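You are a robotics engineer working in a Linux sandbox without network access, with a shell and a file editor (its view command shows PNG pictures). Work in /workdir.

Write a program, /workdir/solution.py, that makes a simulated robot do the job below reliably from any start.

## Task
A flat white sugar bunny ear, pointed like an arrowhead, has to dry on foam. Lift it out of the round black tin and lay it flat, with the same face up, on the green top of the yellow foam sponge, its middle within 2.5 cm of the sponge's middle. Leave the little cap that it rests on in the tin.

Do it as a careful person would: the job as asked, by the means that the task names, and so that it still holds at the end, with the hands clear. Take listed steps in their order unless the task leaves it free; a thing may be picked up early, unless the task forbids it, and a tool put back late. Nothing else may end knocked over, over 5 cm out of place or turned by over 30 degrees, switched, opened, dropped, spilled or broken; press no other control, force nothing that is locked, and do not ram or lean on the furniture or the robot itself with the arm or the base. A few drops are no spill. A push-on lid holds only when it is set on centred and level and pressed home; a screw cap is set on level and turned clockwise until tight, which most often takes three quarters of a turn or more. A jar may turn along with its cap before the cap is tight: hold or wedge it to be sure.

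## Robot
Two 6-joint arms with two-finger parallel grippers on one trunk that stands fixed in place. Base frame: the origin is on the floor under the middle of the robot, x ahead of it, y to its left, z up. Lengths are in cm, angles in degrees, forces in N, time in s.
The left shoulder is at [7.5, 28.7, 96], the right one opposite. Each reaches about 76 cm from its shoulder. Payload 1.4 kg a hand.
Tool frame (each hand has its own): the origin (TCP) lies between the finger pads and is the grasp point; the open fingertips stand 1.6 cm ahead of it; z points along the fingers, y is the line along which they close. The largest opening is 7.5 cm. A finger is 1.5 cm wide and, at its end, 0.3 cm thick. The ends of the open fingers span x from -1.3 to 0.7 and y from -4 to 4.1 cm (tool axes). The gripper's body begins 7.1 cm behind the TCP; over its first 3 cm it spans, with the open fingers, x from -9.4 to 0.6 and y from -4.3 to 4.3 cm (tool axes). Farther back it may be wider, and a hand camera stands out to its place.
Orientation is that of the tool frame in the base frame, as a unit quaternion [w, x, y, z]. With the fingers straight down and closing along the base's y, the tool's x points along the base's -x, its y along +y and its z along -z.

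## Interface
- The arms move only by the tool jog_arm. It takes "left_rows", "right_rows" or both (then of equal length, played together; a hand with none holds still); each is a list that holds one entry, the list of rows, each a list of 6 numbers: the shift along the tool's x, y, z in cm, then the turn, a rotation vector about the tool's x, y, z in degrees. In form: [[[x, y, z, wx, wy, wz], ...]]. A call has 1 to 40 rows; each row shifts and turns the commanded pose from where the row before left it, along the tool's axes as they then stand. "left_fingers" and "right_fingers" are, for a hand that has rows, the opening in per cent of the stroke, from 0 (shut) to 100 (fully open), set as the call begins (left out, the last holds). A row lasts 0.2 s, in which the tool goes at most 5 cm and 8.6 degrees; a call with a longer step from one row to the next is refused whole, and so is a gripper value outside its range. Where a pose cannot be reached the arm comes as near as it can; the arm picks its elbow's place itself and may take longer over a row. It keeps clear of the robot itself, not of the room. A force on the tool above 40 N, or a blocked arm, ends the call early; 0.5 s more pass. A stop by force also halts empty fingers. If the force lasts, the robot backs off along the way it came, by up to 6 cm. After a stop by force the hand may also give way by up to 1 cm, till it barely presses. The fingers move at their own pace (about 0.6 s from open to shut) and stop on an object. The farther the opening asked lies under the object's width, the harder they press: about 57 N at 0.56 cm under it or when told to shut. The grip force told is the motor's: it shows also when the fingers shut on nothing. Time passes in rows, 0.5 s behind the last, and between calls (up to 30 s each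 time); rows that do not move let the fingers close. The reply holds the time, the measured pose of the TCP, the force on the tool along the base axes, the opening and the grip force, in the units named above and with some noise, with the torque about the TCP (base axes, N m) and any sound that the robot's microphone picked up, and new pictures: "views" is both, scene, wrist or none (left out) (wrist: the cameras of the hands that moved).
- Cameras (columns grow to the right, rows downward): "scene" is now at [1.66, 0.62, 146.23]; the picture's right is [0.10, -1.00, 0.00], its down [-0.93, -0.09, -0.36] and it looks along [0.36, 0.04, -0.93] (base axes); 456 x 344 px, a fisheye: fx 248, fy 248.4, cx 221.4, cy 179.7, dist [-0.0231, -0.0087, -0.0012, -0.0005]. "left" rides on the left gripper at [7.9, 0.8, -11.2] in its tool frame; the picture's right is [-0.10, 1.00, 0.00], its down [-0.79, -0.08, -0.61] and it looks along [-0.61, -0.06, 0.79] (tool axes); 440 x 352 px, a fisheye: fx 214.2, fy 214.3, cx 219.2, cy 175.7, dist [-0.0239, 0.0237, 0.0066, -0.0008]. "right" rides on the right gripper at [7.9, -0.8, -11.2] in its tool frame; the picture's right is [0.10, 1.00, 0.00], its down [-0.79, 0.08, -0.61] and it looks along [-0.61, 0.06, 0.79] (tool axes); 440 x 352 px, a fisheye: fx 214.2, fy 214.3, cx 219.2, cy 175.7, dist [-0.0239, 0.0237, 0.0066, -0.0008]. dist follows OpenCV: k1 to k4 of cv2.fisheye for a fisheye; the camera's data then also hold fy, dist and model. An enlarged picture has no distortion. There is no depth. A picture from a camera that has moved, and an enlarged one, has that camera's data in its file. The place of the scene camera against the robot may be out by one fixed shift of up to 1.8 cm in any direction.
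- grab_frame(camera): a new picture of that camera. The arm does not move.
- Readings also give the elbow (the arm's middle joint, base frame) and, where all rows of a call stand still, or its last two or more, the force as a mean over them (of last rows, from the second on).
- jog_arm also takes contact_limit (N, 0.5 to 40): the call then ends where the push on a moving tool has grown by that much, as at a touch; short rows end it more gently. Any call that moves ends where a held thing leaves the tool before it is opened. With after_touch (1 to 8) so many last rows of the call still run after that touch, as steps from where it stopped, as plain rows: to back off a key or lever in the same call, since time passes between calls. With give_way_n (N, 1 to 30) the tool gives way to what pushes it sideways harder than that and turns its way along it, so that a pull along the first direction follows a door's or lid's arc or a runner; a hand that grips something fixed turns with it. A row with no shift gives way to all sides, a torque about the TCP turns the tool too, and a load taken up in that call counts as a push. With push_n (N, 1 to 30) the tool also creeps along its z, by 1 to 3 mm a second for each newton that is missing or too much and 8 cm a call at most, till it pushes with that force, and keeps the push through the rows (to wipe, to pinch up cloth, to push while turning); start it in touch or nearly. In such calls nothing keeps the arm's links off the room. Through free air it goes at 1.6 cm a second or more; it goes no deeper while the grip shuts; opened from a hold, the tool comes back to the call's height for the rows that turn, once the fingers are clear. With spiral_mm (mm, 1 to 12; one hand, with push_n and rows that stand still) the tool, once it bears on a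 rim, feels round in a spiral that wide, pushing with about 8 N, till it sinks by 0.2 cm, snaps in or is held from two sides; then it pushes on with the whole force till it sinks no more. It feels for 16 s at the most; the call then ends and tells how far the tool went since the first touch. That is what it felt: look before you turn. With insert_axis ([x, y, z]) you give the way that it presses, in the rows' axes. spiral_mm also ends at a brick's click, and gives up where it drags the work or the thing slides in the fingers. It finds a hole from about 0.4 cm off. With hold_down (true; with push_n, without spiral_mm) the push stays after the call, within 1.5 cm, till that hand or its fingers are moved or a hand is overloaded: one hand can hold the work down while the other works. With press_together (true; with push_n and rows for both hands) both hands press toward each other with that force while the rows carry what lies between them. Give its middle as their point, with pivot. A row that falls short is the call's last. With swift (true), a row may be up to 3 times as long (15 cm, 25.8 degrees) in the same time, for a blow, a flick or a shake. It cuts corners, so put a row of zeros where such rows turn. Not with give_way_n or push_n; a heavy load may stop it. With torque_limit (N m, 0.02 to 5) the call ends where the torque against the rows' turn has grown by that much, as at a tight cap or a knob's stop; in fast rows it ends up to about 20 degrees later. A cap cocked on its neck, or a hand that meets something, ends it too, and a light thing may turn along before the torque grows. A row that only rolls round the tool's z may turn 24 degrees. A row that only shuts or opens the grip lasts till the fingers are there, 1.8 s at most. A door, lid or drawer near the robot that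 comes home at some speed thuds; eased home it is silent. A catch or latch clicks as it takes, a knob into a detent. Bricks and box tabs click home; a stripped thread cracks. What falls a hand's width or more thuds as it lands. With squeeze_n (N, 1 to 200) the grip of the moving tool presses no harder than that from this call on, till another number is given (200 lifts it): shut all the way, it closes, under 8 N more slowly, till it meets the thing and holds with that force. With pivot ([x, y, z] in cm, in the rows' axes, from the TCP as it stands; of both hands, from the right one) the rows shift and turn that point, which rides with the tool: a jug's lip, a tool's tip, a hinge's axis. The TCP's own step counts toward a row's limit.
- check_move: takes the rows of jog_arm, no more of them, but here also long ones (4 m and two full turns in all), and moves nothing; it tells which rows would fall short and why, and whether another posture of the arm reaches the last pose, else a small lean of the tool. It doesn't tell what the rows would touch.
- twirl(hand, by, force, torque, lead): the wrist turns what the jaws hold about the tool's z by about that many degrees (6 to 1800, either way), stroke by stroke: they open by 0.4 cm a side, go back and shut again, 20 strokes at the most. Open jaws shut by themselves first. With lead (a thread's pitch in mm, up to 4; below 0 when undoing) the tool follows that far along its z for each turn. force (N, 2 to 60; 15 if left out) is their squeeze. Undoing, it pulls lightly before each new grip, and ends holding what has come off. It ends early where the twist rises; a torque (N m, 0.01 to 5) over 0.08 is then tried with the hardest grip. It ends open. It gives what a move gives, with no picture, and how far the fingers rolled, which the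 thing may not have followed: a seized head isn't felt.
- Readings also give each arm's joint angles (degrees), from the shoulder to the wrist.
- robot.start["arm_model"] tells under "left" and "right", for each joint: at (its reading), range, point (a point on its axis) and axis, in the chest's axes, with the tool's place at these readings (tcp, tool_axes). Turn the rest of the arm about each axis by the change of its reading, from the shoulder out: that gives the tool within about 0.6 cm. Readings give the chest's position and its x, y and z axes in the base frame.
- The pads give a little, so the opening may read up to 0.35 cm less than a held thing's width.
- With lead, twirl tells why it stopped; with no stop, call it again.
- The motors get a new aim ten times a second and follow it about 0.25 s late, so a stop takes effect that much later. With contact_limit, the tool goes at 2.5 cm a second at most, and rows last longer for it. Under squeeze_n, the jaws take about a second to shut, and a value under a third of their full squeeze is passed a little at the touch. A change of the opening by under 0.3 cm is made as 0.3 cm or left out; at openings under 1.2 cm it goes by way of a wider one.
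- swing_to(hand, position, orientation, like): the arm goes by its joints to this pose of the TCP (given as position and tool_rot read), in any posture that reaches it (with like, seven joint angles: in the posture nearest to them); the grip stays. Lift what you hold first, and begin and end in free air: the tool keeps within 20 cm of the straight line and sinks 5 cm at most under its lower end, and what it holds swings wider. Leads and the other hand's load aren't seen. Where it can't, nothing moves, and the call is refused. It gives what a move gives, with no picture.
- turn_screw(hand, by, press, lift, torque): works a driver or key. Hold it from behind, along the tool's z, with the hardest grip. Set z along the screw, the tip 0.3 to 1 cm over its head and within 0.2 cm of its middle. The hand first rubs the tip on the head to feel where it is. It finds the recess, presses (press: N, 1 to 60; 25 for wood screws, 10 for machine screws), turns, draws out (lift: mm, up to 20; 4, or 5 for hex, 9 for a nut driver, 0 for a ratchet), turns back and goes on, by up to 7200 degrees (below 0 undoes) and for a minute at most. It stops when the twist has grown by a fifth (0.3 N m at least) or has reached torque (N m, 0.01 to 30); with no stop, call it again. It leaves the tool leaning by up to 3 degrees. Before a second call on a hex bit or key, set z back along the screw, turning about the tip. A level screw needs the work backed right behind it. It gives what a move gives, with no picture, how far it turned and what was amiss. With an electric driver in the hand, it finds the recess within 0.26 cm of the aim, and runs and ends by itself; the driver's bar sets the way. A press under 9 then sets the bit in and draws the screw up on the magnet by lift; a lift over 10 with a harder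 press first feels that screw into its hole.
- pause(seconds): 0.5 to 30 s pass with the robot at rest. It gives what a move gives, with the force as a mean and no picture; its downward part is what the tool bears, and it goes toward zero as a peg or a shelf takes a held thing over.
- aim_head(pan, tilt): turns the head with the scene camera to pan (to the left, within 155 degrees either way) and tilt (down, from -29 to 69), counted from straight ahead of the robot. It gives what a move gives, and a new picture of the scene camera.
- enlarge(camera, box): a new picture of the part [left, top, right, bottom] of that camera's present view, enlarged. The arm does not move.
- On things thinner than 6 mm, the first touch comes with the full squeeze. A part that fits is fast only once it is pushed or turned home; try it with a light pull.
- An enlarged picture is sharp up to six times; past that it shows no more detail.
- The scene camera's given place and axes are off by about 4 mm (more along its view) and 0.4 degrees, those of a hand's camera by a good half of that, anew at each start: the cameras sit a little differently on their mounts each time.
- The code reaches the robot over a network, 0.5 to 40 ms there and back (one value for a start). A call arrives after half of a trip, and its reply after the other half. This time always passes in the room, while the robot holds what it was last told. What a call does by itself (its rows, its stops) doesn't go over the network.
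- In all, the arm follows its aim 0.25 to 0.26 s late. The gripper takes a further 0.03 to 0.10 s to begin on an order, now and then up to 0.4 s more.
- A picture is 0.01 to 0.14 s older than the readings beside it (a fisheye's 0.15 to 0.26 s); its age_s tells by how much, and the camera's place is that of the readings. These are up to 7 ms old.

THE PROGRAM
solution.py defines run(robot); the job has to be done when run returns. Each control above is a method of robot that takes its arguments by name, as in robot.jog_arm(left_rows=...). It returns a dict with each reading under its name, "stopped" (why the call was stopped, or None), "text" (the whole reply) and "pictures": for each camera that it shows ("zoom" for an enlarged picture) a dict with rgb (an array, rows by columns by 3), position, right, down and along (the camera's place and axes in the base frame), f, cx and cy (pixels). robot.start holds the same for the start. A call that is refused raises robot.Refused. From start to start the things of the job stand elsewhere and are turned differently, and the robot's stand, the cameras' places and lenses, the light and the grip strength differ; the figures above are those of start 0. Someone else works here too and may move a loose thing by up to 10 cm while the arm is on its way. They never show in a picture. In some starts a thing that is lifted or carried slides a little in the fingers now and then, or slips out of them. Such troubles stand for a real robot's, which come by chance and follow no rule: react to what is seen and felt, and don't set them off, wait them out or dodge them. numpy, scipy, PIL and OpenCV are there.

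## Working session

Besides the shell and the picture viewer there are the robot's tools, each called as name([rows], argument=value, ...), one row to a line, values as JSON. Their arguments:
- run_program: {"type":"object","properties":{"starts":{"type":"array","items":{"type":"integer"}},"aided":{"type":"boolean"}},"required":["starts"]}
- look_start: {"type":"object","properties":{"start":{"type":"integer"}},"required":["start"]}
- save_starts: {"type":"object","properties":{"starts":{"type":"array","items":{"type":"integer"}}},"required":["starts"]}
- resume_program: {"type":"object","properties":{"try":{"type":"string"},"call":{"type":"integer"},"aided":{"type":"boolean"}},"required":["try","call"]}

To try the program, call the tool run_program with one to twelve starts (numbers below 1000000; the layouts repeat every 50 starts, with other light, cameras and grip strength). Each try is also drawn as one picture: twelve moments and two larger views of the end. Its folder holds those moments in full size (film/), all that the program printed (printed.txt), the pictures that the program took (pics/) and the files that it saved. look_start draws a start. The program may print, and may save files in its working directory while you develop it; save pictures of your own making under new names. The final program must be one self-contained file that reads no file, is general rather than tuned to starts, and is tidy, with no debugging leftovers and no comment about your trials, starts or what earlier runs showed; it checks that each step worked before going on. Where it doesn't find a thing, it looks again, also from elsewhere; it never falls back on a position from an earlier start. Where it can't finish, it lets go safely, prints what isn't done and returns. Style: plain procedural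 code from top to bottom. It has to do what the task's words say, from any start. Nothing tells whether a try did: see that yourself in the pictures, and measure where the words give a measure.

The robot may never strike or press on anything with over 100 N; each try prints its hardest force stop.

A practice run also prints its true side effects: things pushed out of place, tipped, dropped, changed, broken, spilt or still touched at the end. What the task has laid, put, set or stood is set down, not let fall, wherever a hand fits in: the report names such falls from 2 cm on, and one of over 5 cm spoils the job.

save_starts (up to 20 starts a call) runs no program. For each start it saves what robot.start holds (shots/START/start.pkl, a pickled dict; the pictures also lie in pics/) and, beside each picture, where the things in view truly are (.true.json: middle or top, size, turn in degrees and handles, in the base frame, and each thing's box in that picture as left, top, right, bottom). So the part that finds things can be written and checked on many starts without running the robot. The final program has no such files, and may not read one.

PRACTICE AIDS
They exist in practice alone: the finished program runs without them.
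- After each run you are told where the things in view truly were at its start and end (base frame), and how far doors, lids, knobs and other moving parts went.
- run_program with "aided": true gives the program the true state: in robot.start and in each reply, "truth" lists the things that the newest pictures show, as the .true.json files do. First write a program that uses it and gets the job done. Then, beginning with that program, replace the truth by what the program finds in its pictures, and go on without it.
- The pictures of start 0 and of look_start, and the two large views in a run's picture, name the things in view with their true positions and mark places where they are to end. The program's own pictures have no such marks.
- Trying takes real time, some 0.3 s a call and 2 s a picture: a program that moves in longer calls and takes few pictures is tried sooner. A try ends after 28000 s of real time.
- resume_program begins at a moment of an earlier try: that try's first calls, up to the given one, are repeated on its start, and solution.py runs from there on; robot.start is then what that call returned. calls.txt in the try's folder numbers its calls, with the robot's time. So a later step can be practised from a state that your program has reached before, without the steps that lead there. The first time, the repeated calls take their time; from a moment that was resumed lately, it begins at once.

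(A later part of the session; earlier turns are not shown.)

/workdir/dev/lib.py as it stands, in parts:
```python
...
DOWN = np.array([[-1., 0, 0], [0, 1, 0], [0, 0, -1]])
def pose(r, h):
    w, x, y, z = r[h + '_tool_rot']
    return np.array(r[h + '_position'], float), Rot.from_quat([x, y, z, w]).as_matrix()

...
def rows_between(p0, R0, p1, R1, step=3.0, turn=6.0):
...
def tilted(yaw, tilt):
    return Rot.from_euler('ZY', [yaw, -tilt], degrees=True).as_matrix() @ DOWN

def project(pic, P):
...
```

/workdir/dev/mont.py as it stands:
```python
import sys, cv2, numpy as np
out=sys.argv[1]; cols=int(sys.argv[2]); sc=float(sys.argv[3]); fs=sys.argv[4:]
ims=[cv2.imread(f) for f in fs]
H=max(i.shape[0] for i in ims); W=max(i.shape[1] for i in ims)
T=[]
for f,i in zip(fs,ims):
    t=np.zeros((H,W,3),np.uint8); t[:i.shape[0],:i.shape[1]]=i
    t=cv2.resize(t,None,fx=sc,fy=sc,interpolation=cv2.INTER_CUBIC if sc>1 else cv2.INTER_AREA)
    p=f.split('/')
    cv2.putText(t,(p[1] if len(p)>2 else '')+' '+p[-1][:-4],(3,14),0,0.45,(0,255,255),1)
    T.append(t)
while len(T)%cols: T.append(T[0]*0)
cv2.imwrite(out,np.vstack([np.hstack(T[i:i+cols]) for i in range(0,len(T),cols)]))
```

```bash
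cd /workdir; grep cmd runs/005_start0/printed.txt | cut -c1-300; P=runs/005_start0/pics; ls $P/*.png | tr '\n' ' '; python3 dev/mont.py dev/a.png 4 1.0 $(ls $P/*.png | grep -v 000_ | head -16);  python3 dev/mont.py dev/b.png 4 1.0 $(ls $P/*.png | grep -v 000_ | tail -n +17 | grep -v scene)
```

```text
left cmd [ 25.  45. 102.] err [-0.31 -0.32 -0.03] [ 0.11  0.46 -0.11] [-2.9, -3.1, -3.2] None [-32.2, 1.1, 0.0, 94.5, 84.7, 90.4, -32.3] 3.0
right cmd [ 38. -28.  98.] err [-0.06 -0.09  0.31] [ 0.3  -0.28  0.29] [1.0, -0.9, 1.8] None [3.4, 1.2, 0.0, 102.7, 55.8, 90.8, 3.0] 6.3
right cmd [ 51. -15.  95.] err [-0.12 -0.1   0.31] [ 0.41 -0.28  0.31] [-8.3, -3.9, -3.2] None [18.8, 37.7, 0.0, 60.3, 62.6, 95.9, 17.6] 8.3
right cmd [ 51. -15.  88.] err [0.01 0.02 0.79] [ 0.52 -0.51  0.33] [0.2, 0.2, 2.0] None [18.9, 38.3, 0.0, 74.2, 47.8, 95.9, 17.7] 9.5
right cmd [ 51. -15.  84.] err [0.11 0.06 0.73] [ 0.52 -0.39  0.33] [-0.4, -0.7, 1.9] None [18.9, 40.9, 0.0, 79.4, 40.2, 95.9, 17.7] 10.4
right cmd [ 51. -15.  82.] err [0.12 0.04 0.62] [ 0.41 -0.17  0.31] [-1.4, 0.2, 2.1] None [18.9, 42.5, 0.0, 81.5, 36.6, 95.9, 17.7] 11.2
right cmd [ 51. -15.  82.] err [0.18 0.04 0.58] [ 0.36 -0.51 -0.05] [-1.4, 0.0, 1.2] None [18.9, 42.5, 0.0, 81.6, 36.2, 96.2, 17.9] 12.4
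right cmd [ 51. -15.  82.] err [0.18 0.05 0.58] [ 0.34 -0.51  0.06] [-0.2, -0.7, 1.1] None [18.9, 42.5, 0.0, 81.7, 36.2, 96.2, 17.9] 13.2
right cmd [ 51. -15.  94.] err [-0.09  0.01 -0.88] [-0.13  1.    0.09] [-0.7, -1.5, -3.1] None [19.0, 39.2, 0.0, 62.6, 60.2, 96.2, 17.9] 14.6
right cmd [40. -6. 92.] err [0.26 0.02 0.42] [ 0.56 -1.03 -0.55] [-1.0, -1.1, 0.1] None [39.1, 41.2, 0.0, 61.0, 76.6, 90.2, -40.4] 17.9
left cmd [38. 22. 92.] err [0.16 0.04 0.37] [ 0.15 -0.31  0.68] [-0.2, 0.8, 2.5] None [1.2, -3.3, 0.0, 126.9, 28.4, 53.3, -48.8] 21.2
right cmd [40. -3. 90.] err [-0.07  0.13  0.11] [-0.23  0.11  0.57] [1.4, 1.3, 0.3] None [35.4, 48.7, 0.0, 53.4, 78.0, 90.1, 34.9] 24.6
right cmd [ 55.  -3. 105.] err [-13.1    0.   -12.66] [ 0.23 -0.46 -0.23] [-7.8, -4.2, -1.6] None [33.8, 55.2, 0.0, 36.3, 88.0, 90.1, 34.0] 25.6
runs/005_start0/pics/000_left.png runs/005_start0/pics/000_right.png runs/005_start0/pics/000_scene.png runs/005_start0/pics/002_scene.png runs/005_start0/pics/003_zoom.png runs/005_start0/pics/004_zoom.png runs/005_start0/pics/006_right.png runs/005_start0/pics/006_scene.png runs/005_start0/pics/007_zoom.png runs/005_start0/pics/008_right.png runs/005_start0/pics/008_scene.png runs/005_start0/pics/009_zoom.png runs/005_start0/pics/010_right.png runs/005_start0/pics/010_scene.png runs/005_start0/pics/011_zoom.png runs/005_start0/pics/012_right.png runs/005_start0/pics/012_scene.png runs/005_start0/pics/013_zoom.png runs/005_start0/pics/014_right.png runs/005_start0/pics/014_scene.png runs/005_start0/pics/015_right.png runs/005_start0/pics/015_scene.png runs/005_start0/pics/016_zoom.png runs/005_start0/pics/017_zoom.png runs/005_start0/pics/018_right.png runs/005_start0/pics/018_scene.png runs/005_start0/pics/019_right.png runs/005_start0/pics/019_scene.png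 runs/005_start0/pics/020_zoom.png runs/005_start0/pics/021_zoom.png runs/005_start0/pics/022_left.png runs/005_start0/pics/022_scene.png runs/005_start0/pics/023_right.png runs/005_start0/pics/023_scene.png runs/005_start0/pics/024_left.png runs/005_start0/pics/025_zoom.png runs/005_start0/pics/026_zoom.png 
```

View /workdir/dev/a.png

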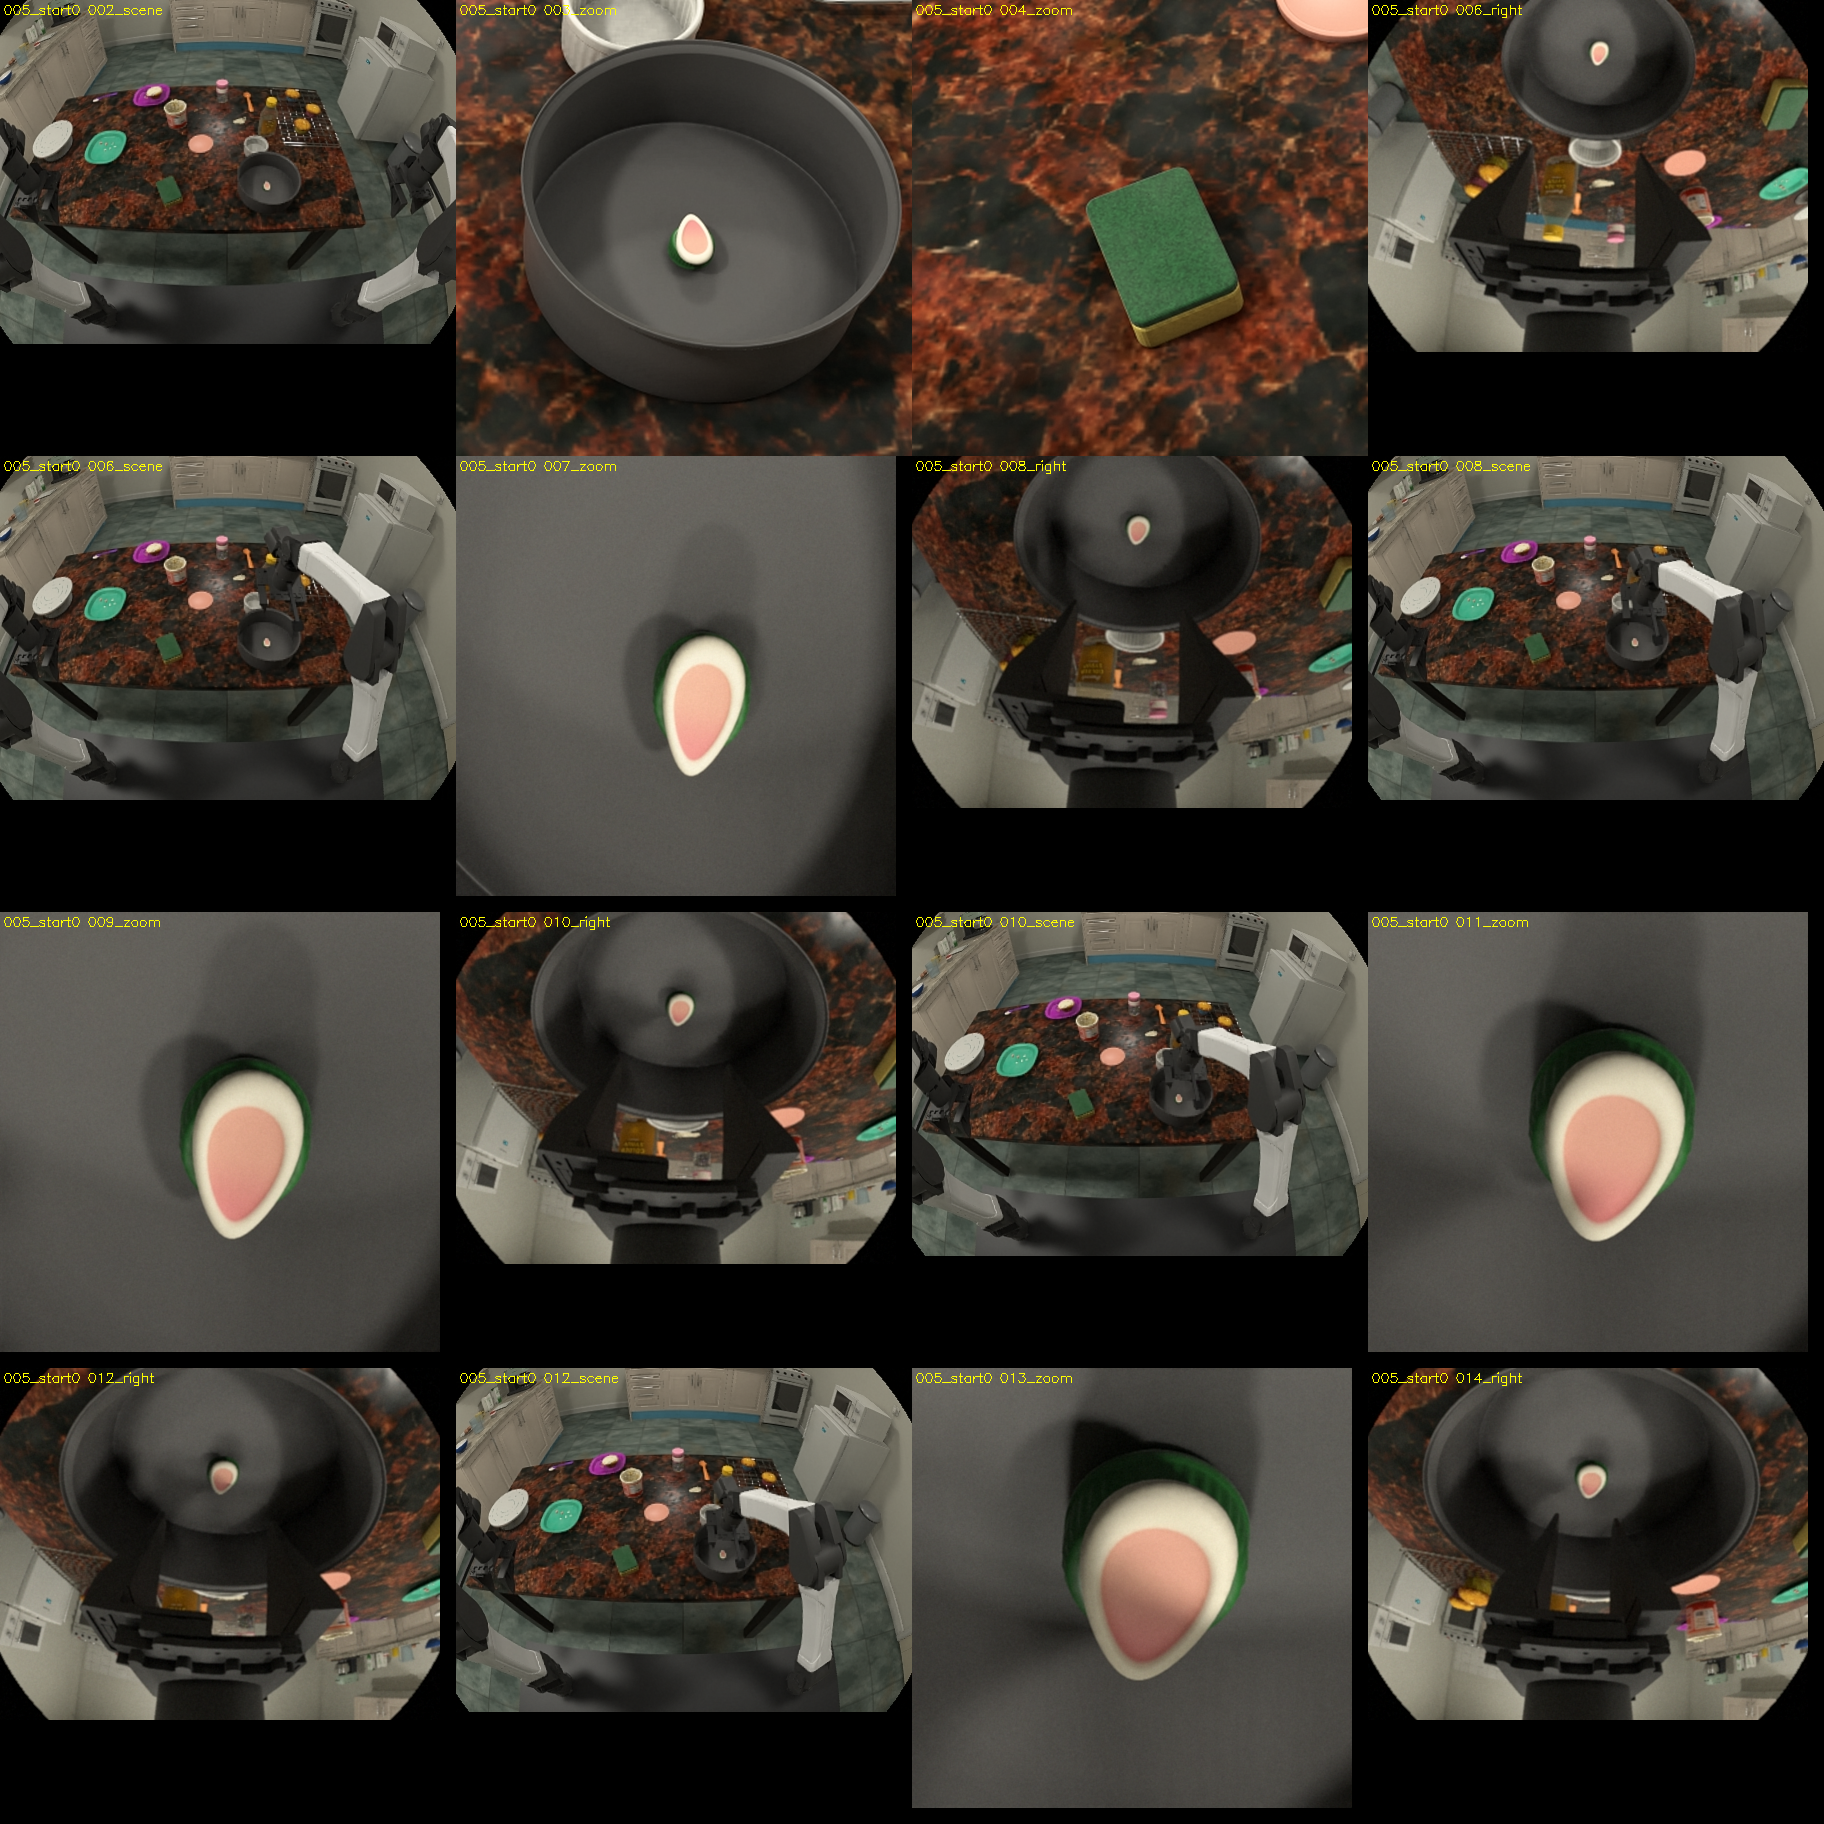

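View /workdir/dev/b.png

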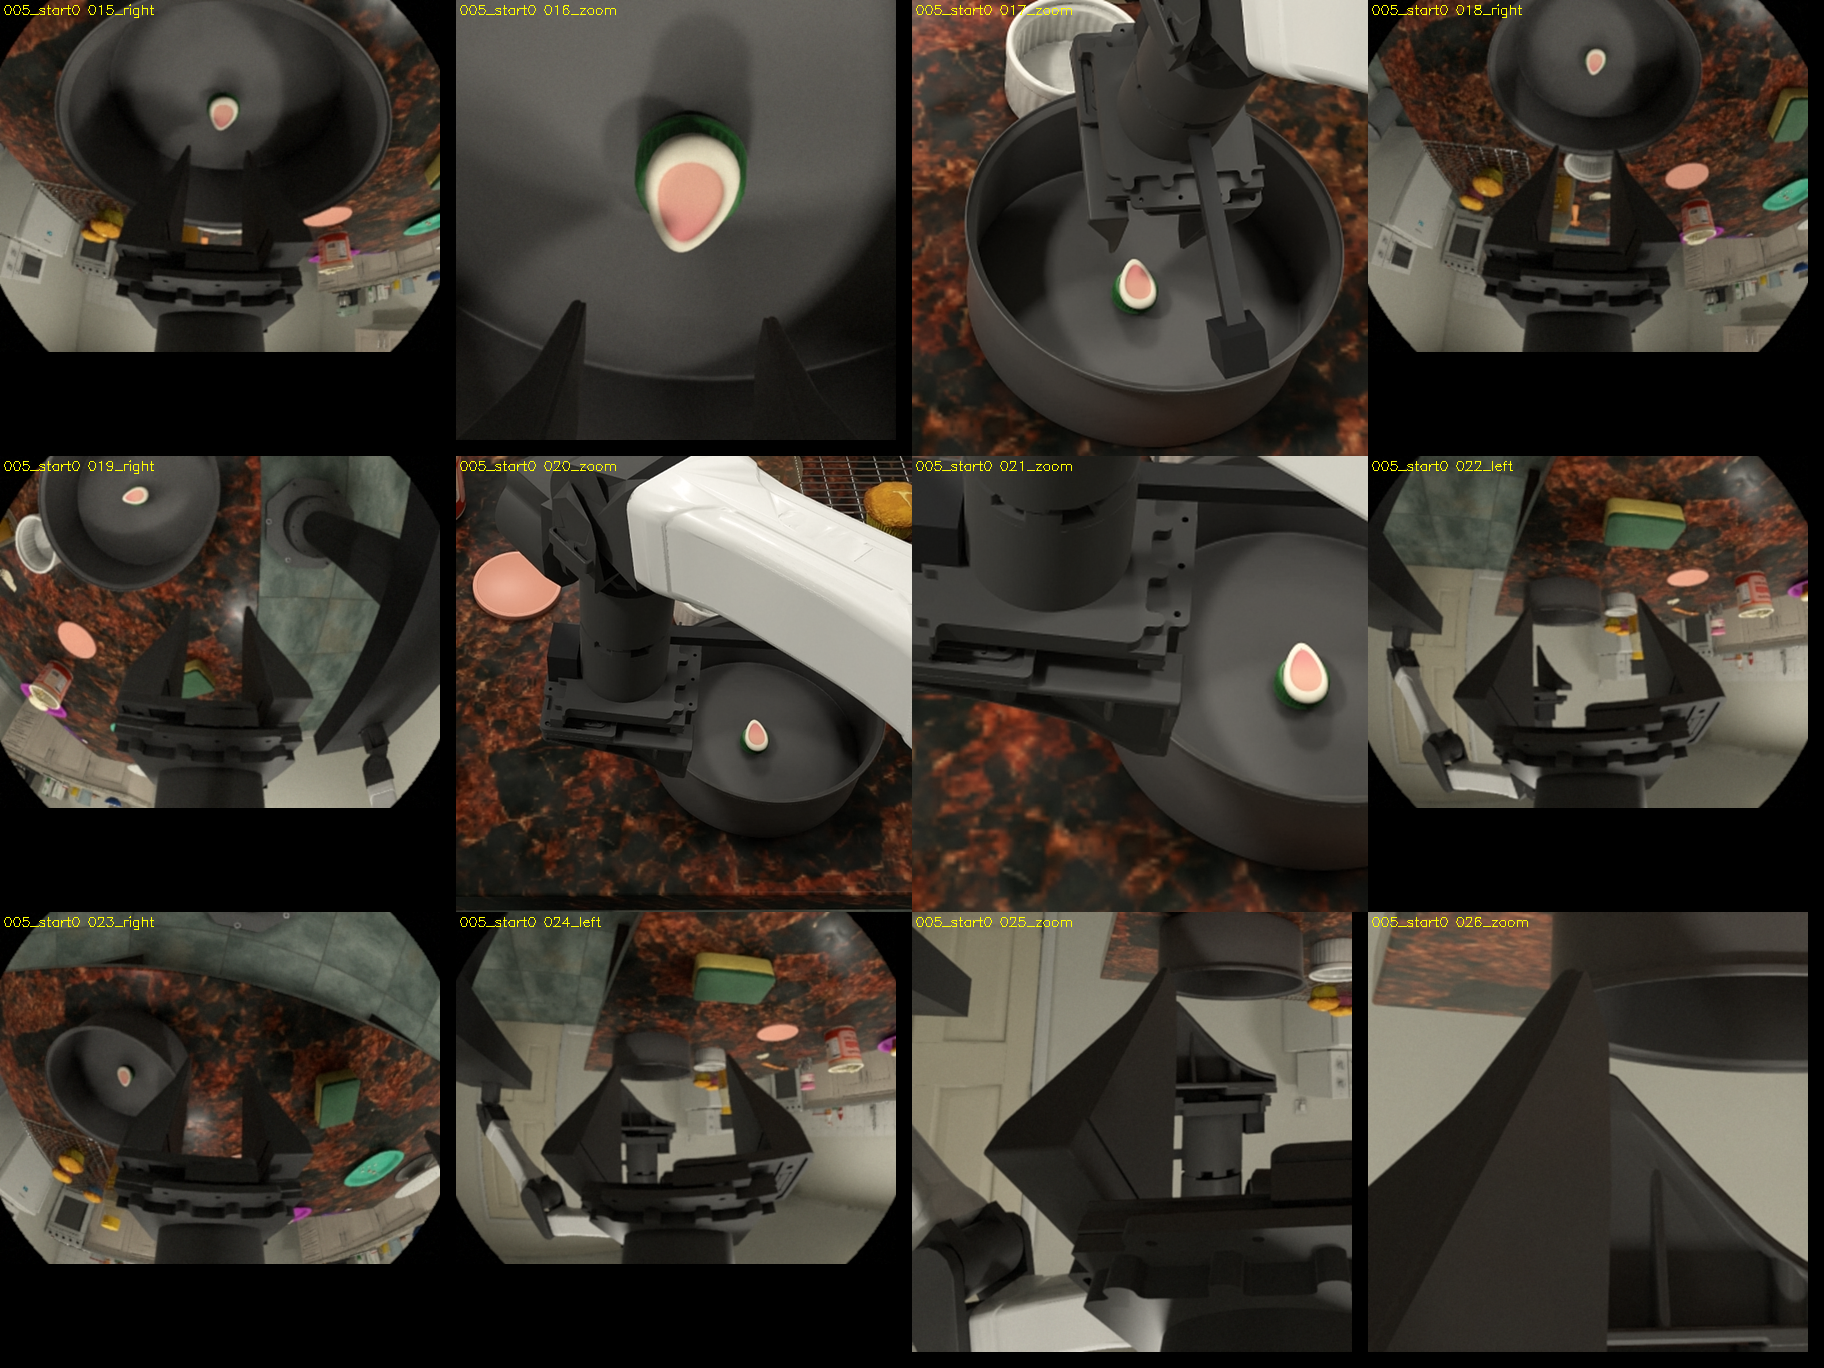

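```bash
cd /workdir; cat dev/lib.py > solution.py; cat >> solution.py <<'E'

import pickle
def run(robot):
    r = robot.start
    log = []
    cmd = {h: pose(r, h) for h in ('left', 'right')}
    def go(h, p, R, quiet=False, **kw):
        p = np.array(p, float)
        rows = rows_between(*cmd[h], p, R)
        r = robot.jog_arm(**{h + '_rows': [rows]}, **kw)
        cmd[h] = (p, R)
        q, Q = pose(r, h)
        print(h, 'cmd', p.round(2), 'err', (q - p).round(2), np.degrees(Rot.from_matrix(Q @ R.T).as_rotvec()).round(2), r[h + '_contact_force'], r['stopped'], r[h+'_gripper_width'], r['t'], 'reach' in r['text'])
        log.append(r)
        return r
    def zoom(r, cam, P, half):
        u, v = project(r['pictures'][cam], P)
        z = robot.enlarge(camera=cam, box=[int(u - half), int(v - half), int(u + half), int(v + half)])
        log.append(z)
        return z
    go('left', [25, 45, 102], DOWN)
    r = robot.aim_head(pan=0, tilt=55); log.append(r)
    zoom(r, 'scene', [50, -15, 76], 70)
    zoom(r, 'scene', [50, 15, 76], 70)
    R = tilted(0, 20)
    go('right', [38, -28, 98], R)
    r = go('right', [51, -15, 93], R, views='wrist')
    r = go('right', [51, -15, 86], R, views='wrist')
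    r = go('right', [51, -15, 81], R, views='wrist')
    for k in range(8):
        r = go('right', [51, -15, 81 - 0.1 * (k + 1)], R)
    r = go('right', [51, -15, 80.2], R, views='wrist')
    for k in range(5):
        r = go('right', [51, -15 + 0.1 * (k + 1), 80.2], R)
    for k in range(5):
        r = go('right', [51 + 0.1 * (k + 1), -14.5, 80.2], R)
    r = go('right', [51.5, -14.5, 80.2], R, views='wrist')
    for k in range(8):
        r = go('right', [51.5, -14.5, 80.2 + 0.25 * (k + 1)], R)
    r = go('right', [51.5, -14.5, 82.2], R, views='wrist')
    r = go('right', [51, -15, 94], R, views='wrist')
    # own fingers against the wall
    R2 = tilted(0, 60)
    r = go('right', [45, -20, 100], R2, views='wrist')
    for f in (100, 50, 25, 0):
        r = go('right', [45, -20, 100], R2, right_fingers=f)
        r = go('right', [45, -20, 100], R2, views='wrist')
        p, Q = pose(r, 'right')
        w = r['right_gripper_width']
        if f > 60:
            zoom(r, 'right', p + Q @ [0, -w / 2, 1], 36); zoom(r, 'right', p + Q @ [0, w / 2, 1], 36)
        else:
            zoom(r, 'right', p + Q @ [0, 0, 1], 36)
    r = go('right', [36, -4, 92], DOWN)
    r = go('left', [42, 12, 92], tilted(-65, 50), left_fingers=0)
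    r = go('left', [42, 12, 92], tilted(-65, 50), views='wrist')
    zoom(r, 'left', [36, -4, 97], 80)
    zoom(r, 'left', [36, -4, 92], 36)
    r = go('right', [36, -4, 92], tilted(20, 0))
    r = robot.grab_frame(camera='left'); log.append(r)
    zoom(r, 'left', [36, -4, 92], 36)
    pickle.dump(log, open('log.pkl', 'wb'))
E
```

```text
(no output)
```

run_program(starts=[0], aided=true)

```text
start 0: the program ran to its end; ended at 50 s after 60 calls; force stops 0; side effects: none; picture: runs/006_start0/film.png
truly, at the start (base frame, cm): sugar bunny ear middle [51.0, -15.0, 77.7], turned 0.0 degrees; sponge middle [48.7, 18.1, 77.6]; cake tin middle [51.0, -15.0, 79.7], turned -90.0 degrees
truly, at the end (base frame, cm): sugar bunny ear middle [51.0, -15.0, 77.7], turned 0.0 degrees; sponge middle [48.7, 18.1, 77.6]; cake tin middle [51.0, -15.0, 79.7], turned -90.0 degrees; lid middle [51.0, -15.0, 76.9], turned -90.0 degrees; tub lid middle [71.5, 8.5, 76.4], turned -90.0 degrees; ramekin middle [67.5, -12.5, 78.3], turned -90.0 degrees; golden syrup bottle flip lid middle [78.0, -18.0, 93.1], turned to -0.0 degrees (shut 0.0, open 150.0); frosting tub middle [84.4, 19.2, 80.6], turned -90.0 degrees; golden syrup bottle middle [78.0, -18.0, 84.3], turned -70.0 degrees
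truly, parts that move: golden syrup bottle flip lid turns from 0 (shut) to 150 (open) degrees: -0 at the start, -0 to -0 on the way, -0 at the end
5.1 False
right cmd [ 51.5  -14.5   80.45] err [-0.05  0.02  0.07] [ 0.43 -0.04  0.19] [-4.1, -1.8, -0.2] None 7.5 25.9 False
right cmd [ 51.5 -14.5  80.7] err [ 0.04  0.05 -0.02] [ 0.43 -0.04  0.19] [-3.9, -2.4, -0.3] None 7.5 26.6 False
right cmd [ 51.5  -14.5   80.95] err [-0.1  -0.02 -0.26] [0.3  0.42 0.29] [-2.1, -0.8, -0.7] None 7.5 27.4 False
right cmd [ 51.5 -14.5  81.2] err [-0.22 -0.06 -0.43] [0.19 0.66 0.27] [-2.8, -0.5, -1.0] None 7.5 28.1 False
right cmd [ 51.5  -14.5   81.45] err [-0.2   0.   -0.55] [0.19 0.66 0.27] [0.7, 0.4, -1.6] None 7.5 28.8 False
right cmd [ 51.5 -14.5  81.7] err [-0.31 -0.1  -0.84] [0.07 1.   0.25] [-0.5, -0.8, -1.3] None 7.5 29.6 False
right cmd [ 51.5  -14.5   81.95] err [-0.32 -0.07 -0.88] [0.05 1.11 0.36] [2.0, 0.0, -2.3] None 7.5 30.3 False
right cmd [ 51.5 -14.5  82.2] err [-0.29 -0.06 -0.96] [0.05 1.11 0.36] [5.9, 1.8, -2.8] None 7.5 31.0 False
right cmd [ 51.5 -14.5  82.2] err [-0.27 -0.09 -0.95] [0.05 1.11 0.36] [1.5, 1.1, -2.5] None 7.5 31.8 False
right cmd [ 51. -15.  94.] err [ 0.05  0.13 -0.99] [-0.02  1.36  0.11] [-2.4, -0.6, -3.3] None 7.5 33.1 False
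right cmd [ 45. -20. 100.] err [ 0.06  0.09 -0.11] [ 0.27  0.77 -0.24] [4.9, 1.8, 1.6] None 7.5 35.0 False
right cmd [ 45. -20. 100.] err [ 0.06  0.11 -0.12] [ 0.21  0.77 -0.14] [3.4, 0.1, 0.4] None 7.5 35.8 False
right cmd [ 45. -20. 100.] err [ 0.05  0.11 -0.13] [ 0.21  0.77 -0.14] [3.1, 0.0, 0.9] None 7.5 36.5 False
right cmd [ 45. -20. 100.] err [ 0.01  0.16 -0.14] [ 0.11  0.67 -0.2 ] [2.8, -0.2, 0.8] None 3.8 37.7 False
right cmd [ 45. -20. 100.] err [ 0.01  0.16 -0.14] [ 0.02  0.67 -0.26] [2.7, 1.0, 0.8] None 3.8 38.5 False
right cmd [ 45. -20. 100.] err [-0.03  0.1  -0.21] [ 0.11  0.82 -0.2 ] [3.1, 0.9, 1.2] None 1.9 39.4 False
right cmd [ 45. -20. 100.] err [-0.03  0.1  -0.21] [ 0.11  0.82 -0.2 ] [2.4, 1.0, 0.8] None 1.9 40.2 False
right cmd [ 45. -20. 100.] err [-0.04  0.11 -0.22] [ 0.11  0.82 -0.2 ] [1.4, -0.3, 1.0] None 0.0 41.1 False
right cmd [ 45. -20. 100.] err [-0.04  0.11 -0.22] [ 0.11  0.82 -0.2 ] [1.9, 0.7, -0.4] None 0.0 41.9 False
right cmd [36. -4. 92.] err [ 0.01 -0.27  0.21] [-0.23 -0.46 -0.11] [-7.8, -5.7, -2.0] None 0.0 44.5 False
left cmd [42. 12. 92.] err [0.07 0.31 0.05] [ 0.09 -0.1   0.66] [-3.7, 0.6, -0.6] None 0.0 48.0 False
left cmd [42. 12. 92.] err [0.07 0.32 0.06] [ 0.09 -0.1   0.66] [-2.3, 1.2, 0.0] None 0.0 48.7 False
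right cmd [36. -4. 92.] err [ 0.12 -0.05  0.24] [ 0.06 -0.34 -0.42] [2.1, 1.7, 0.5] None 0.0 50.2 False
```

```bash
cd /workdir; grep cmd runs/006_start0/printed.txt | head -26| cut -c1-300; ls runs/006_start0; P=runs/006_start0/pics; ls $P/*.png | xargs -n1 basename| tr '\n' ' '; python3 dev/mont.py dev/a.png 4 1.0 $(ls $P/*zoom.png | tail -n +3)
```

```text
left cmd [ 25.  45. 102.] err [-0.31 -0.32 -0.03] [ 0.11  0.46 -0.11] [-2.9, -3.1, -3.2] None 7.5 3.0 False
right cmd [ 38. -28.  98.] err [-0.06 -0.09  0.31] [ 0.3  -0.28  0.29] [1.0, -0.9, 1.8] None 7.5 6.3 False
right cmd [ 51. -15.  93.] err [-0.16 -0.11  0.31] [ 0.41 -0.28  0.31] [-10.2, -4.4, -3.0] None 7.5 8.4 False
right cmd [ 51. -15.  86.] err [ 0.   -0.02  0.69] [ 0.54 -0.39  0.21] [-0.3, -0.7, 0.8] None 7.5 9.5 False
right cmd [ 51. -15.  81.] err [0.18 0.07 0.73] [ 0.52 -0.39  0.33] [3.9, 0.3, 2.5] None 7.5 10.5 False
right cmd [ 51.  -15.   80.9] err [0.13 0.03 0.69] [ 0.41 -0.28  0.31] [-0.8, -1.0, 1.9] None 7.5 11.2 False
right cmd [ 51.  -15.   80.8] err [0.15 0.06 0.63] [ 0.41 -0.17  0.31] [4.3, 1.2, 0.7] None 7.5 11.9 False
right cmd [ 51.  -15.   80.7] err [0.1  0.07 0.59] [ 0.41 -0.17  0.31] [-4.3, -2.7, 2.5] None 7.5 12.7 False
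right cmd [ 51.  -15.   80.6] err [0.13 0.04 0.64] [ 0.43 -0.28  0.19] [-0.5, -1.3, 1.9] None 7.5 13.4 False
right cmd [ 51.  -15.   80.5] err [0.17 0.05 0.68] [ 0.54 -0.39  0.21] [0.5, 0.2, 1.5] None 7.5 14.1 False
right cmd [ 51.  -15.   80.4] err [0.18 0.05 0.66] [ 0.54 -0.28  0.21] [-1.0, -0.3, 1.4] None 7.5 14.9 False
right cmd [ 51.  -15.   80.3] err [0.17 0.05 0.76] [ 0.54 -0.28  0.21] [-0.9, -0.6, 1.8] None 7.5 15.6 False
right cmd [ 51.  -15.   80.2] err [0.16 0.03 0.67] [ 0.43 -0.15  0.19] [-1.5, -1.0, 1.6] None 7.5 16.3 False
right cmd [ 51.  -15.   80.2] err [0.16 0.03 0.67] [ 0.43 -0.15  0.19] [-0.7, 0.3, 1.7] None 7.5 17.1 False
right cmd [ 51.  -14.9  80.2] err [ 0.14 -0.02  0.66] [ 0.41 -0.15  0.31] [-2.1, -1.5, 0.7] None 7.5 17.8 False
right cmd [ 51.  -14.8  80.2] err [ 0.11 -0.05  0.61] [ 0.41 -0.15  0.31] [-1.5, -1.7, 0.9] None 7.5 18.5 False
right cmd [ 51.  -14.7  80.2] err [ 0.07 -0.09  0.62] [ 0.41 -0.15  0.31] [-1.7, -1.3, 1.5] None 7.5 19.3 False
right cmd [ 51.  -14.6  80.2] err [ 0.05 -0.12  0.62] [ 0.41 -0.15  0.31] [-2.4, -0.7, 1.6] None 7.5 20.0 False
right cmd [ 51.  -14.5  80.2] err [-0.04 -0.15  0.43] [0.41 0.08 0.31] [-3.1, -1.0, 1.9] None 7.5 20.7 False
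right cmd [ 51.1 -14.5  80.2] err [-0.12 -0.17  0.34] [0.41 0.08 0.31] [-4.6, -1.7, 1.0] None 7.5 21.5 False
right cmd [ 51.2 -14.5  80.2] err [-0.03 -0.08  0.34] [ 0.41 -0.15  0.31] [-6.0, -2.7, 0.4] None 7.5 22.2 False
right cmd [ 51.3 -14.5  80.2] err [-0.07 -0.05  0.29] [ 0.41 -0.15  0.31] [-4.9, -3.1, -0.2] None 7.5 22.9 False
right cmd [ 51.4 -14.5  80.2] err [ 0.05 -0.03  0.35] [ 0.52 -0.28  0.33] [-9.3, -3.2, 1.2] None 7.5 23.7 False
right cmd [ 51.5 -14.5  80.2] err [0.1  0.07 0.32] [ 0.52 -0.28  0.33] [-5.1, -2.7, 0.8] None 7.5 24.4 False
right cmd [ 51.5 -14.5  80.2] err [0.11 0.07 0.33] [ 0.52 -0.28  0.33] [-3.3, -0.9, 0.4] None 7.5 25.1 False
right cmd [ 51.5  -14.5   80.45] err [-0.05  0.02  0.07] [ 0.43 -0.04  0.19] [-4.1, -1.8, -0.2] None 7.5 25.9 False
calls.txt
film
film.png
log.pkl
pics
printed.txt
solution.py
000_left.png 000_right.png 000_scene.png 002_scene.png 003_zoom.png 004_zoom.png 006_right.png 007_right.png 009_right.png 019_right.png 031_right.png 042_right.png 043_right.png 044_right.png 047_right.png 048_zoom.png 049_zoom.png 051_right.png 052_zoom.png 054_right.png 055_zoom.png 058_right.png 059_zoom.png 063_left.png 064_zoom.png 065_zoom.png 067_left.png 068_zoom.png 
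```

View /workdir/dev/a.png

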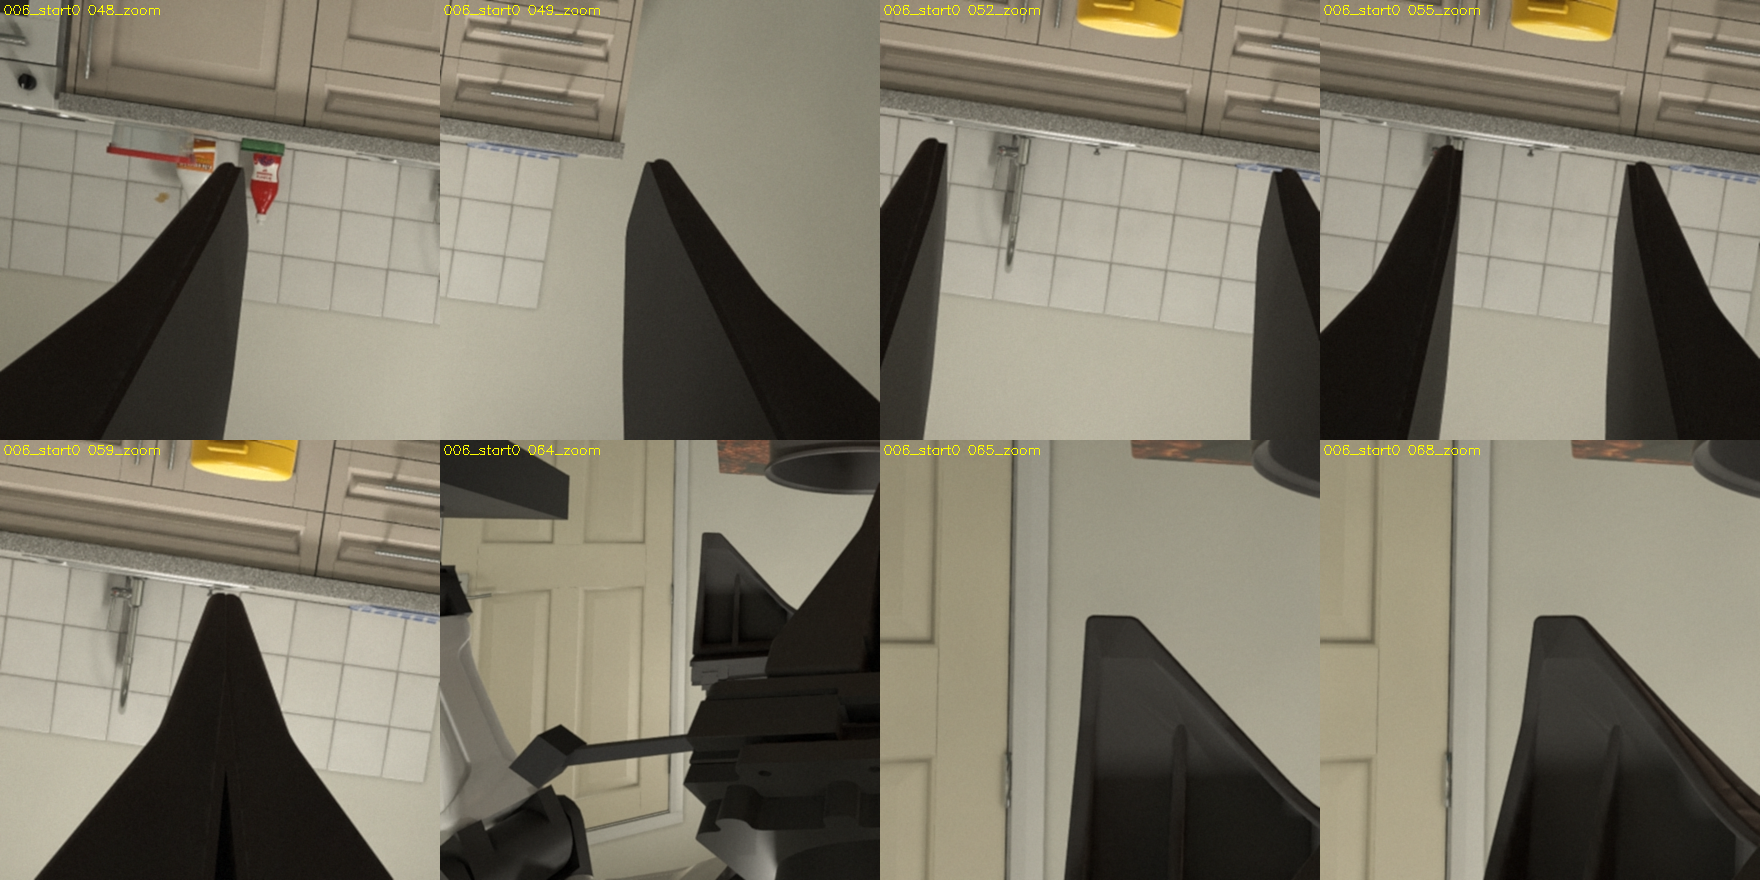

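```bash
cd /workdir; cat > dev/loc.py <<'E'
import sys; sys.path.insert(0,'dev')
from lib import *
import pickle, time
from scipy.optimize import least_squares
TABLE=76.0
def rays(pic, uv):
    uv=np.asarray(uv,float)
    x=(uv[...,0]-pic['cx'])/pic['f']; y=(uv[...,1]-pic['cy'])/pic.get('fy',pic['f'])
    if 'dist' in pic:
        d=np.maximum(np.hypot(x,y),1e-9); th=d.copy(); k=pic['dist']
        for _ in range(8): th=d/(1+k[0]*th**2+k[1]*th**4+k[2]*th**6+k[3]*th**8)
        v=np.stack([x/d*np.sin(th),y/d*np.sin(th),np.cos(th)],-1)
    else:
        v=np.stack([x,y,np.ones_like(x)],-1); v/=np.linalg.norm(v,axis=-1,keepdims=True)
    return v@np.array([pic['right'],pic['down'],pic['along']])
def moved(pic, dR, dp):
    q=dict(pic); q['position']=pic['position']+dp
    for k in('right','down','along'): q[k]=dR@pic[k]
    return q
def ortho(pic, x0,y0,nx,ny,px,z):
    X,Y=np.meshgrid(x0+px*np.arange(nx), y0+px*np.arange(ny))
    P=np.stack([X,Y,np.full_like(X,z)],-1)
    uv=project(pic,P).astype(np.float32)
    h,w=pic['rgb'].shape[:2]
    ok=(uv[...,0]>1)&(uv[...,0]<w-2)&(uv[...,1]>1)&(uv[...,1]<h-2)&((P-pic['position'])@pic['along']>0)
    return cv2.remap(pic['rgb'],uv[...,0],uv[...,1],cv2.INTER_CUBIC)*ok[...,None].astype(np.uint8), ok
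if __name__=='__main__':
    log=pickle.load(open('runs/006_start0/log.pkl','rb'))
    zs=[r['pictures']['zoom'] for r in log if 'zoom' in r['pictures']]
    px=0.12; G=(20,-50,500,800,px,TABLE)
    M,ok=ortho(zs[0],*G); M2,ok2=ortho(zs[1],*G); M[~ok]=M2[~ok]
    hs=[r['pictures']['right'] for r in log if 'right' in r['pictures']]
    out=[M]+[ortho(h,*G)[0] for h in (hs[0],hs[2])]
    cv2.imwrite('dev/a.png',np.hstack(out)[...,::-1])
    sift=cv2.SIFT_create(contrastThreshold=0.01)
    k0,d0=sift.detectAndCompute(M[...,0],None)
    for r in log:
        if 'right' not in r['pictures']: continue
        h=r['pictures']['right']; t=time.time()
        cur=h
        for it in range(2):
            O,ok=ortho(cur,*G)
            k1,d1=sift.detectAndCompute(O[...,0],None)
            ms=[a for a,b in cv2.BFMatcher().knnMatch(d1,d0,k=2) if a.distance<0.8*b.distance]
            a=np.array([k1[m.queryIdx].pt for m in ms]); b=np.array([k0[m.trainIdx].pt for m in ms])
            H,inl=cv2.findHomography(a,b,cv2.RANSAC,3); inl=inl[:,0]>0
            W=lambda a: np.c_[G[0]+px*a[:,0],G[1]+px*a[:,1],np.full(len(a),TABLE)]
            uv=project(cur,W(a[inl])); P=W(b[inl])
            f=lambda x:(project(moved(h,Rot.from_rotvec(x[:3]).as_matrix(),x[3:]),P)-uv).ravel()
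            s=least_squares(f,np.zeros(6),loss='soft_l1',f_scale=0.5)
            dR=Rot.from_rotvec(s.x[:3]).as_matrix()
            cur=moved(h,dR,s.x[3:])
        p,Q=pose(r,'right')
        tcp=cur['position']+dR@(p-h['position'])
        print(p,len(ms),inl.sum(),np.degrees(s.x[:3]).round(2),s.x[3:].round(2),'tcp',(tcp-p).round(2),np.std(s.fun).round(2),round(time.time()-t,2))
E
python3 dev/loc.py
```

```text
[ 50.84 -15.11  93.31] 302 274 [-1.77 -0.42  3.17] [-1.08 -1.23  0.43] tcp [-1.08 -0.84  0.48] 0.3 0.47
[ 51.   -15.02  86.69] 232 210 [-1.84 -0.11  3.09] [-0.97 -1.25  0.69] tcp [-1.01 -0.88  0.68] 0.32 0.4
[ 51.18 -14.93  81.73] 100 76 [-1.88 -0.05  3.07] [-0.98 -1.22  0.75] tcp [-1.03 -0.87  0.73] 0.27 0.3
[ 51.16 -14.97  80.87] 56 39 [-1.81 -0.23  3.13] [-0.94 -1.2   0.34] tcp [-0.97 -0.82  0.35] 0.3 0.27
[ 51.61 -14.43  80.53] 27 11 [-1.95 -0.65  2.94] [-1.01 -0.95  0.14] tcp [-0.98 -0.62  0.23] 0.28 0.27
[ 51.23 -14.59  81.25] 71 54 [-1.78 -0.11  3.14] [-0.94 -1.17  0.26] tcp [-0.97 -0.81  0.26] 0.28 0.29
[ 51.05 -14.87  93.01] 319 289 [-1.7  -0.35  3.31] [-1.   -1.01 -0.1 ] tcp [-1.01 -0.6  -0.06] 0.27 0.43
[ 45.06 -19.91  99.89] 72 62 [-3.18  1.29  1.38] [-1.08 -1.14  0.54] tcp [-1.08 -0.75  0.18] 0.3 0.27
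[ 45.05 -19.89  99.87] 82 57 [-3.26  0.08  1.34] [-1.2  -1.26  0.5 ] tcp [-1.22 -0.88  0.43] 0.27 0.26
[ 45.01 -19.84  99.86] 73 55 [-3.12  0.09  1.51] [-1.15 -1.46  0.5 ] tcp [-1.18 -1.04  0.43] 0.3 0.32
[ 44.97 -19.9   99.79] 79 58 [-3.21  0.06  1.47] [-1.24 -1.33  0.5 ] tcp [-1.26 -0.92  0.43] 0.33 0.29
[ 44.96 -19.89  99.78] 78 58 [-3.11  0.2   1.65] [-1.12 -1.5   0.54] tcp [-1.14 -1.05  0.44] 0.3 0.28
```

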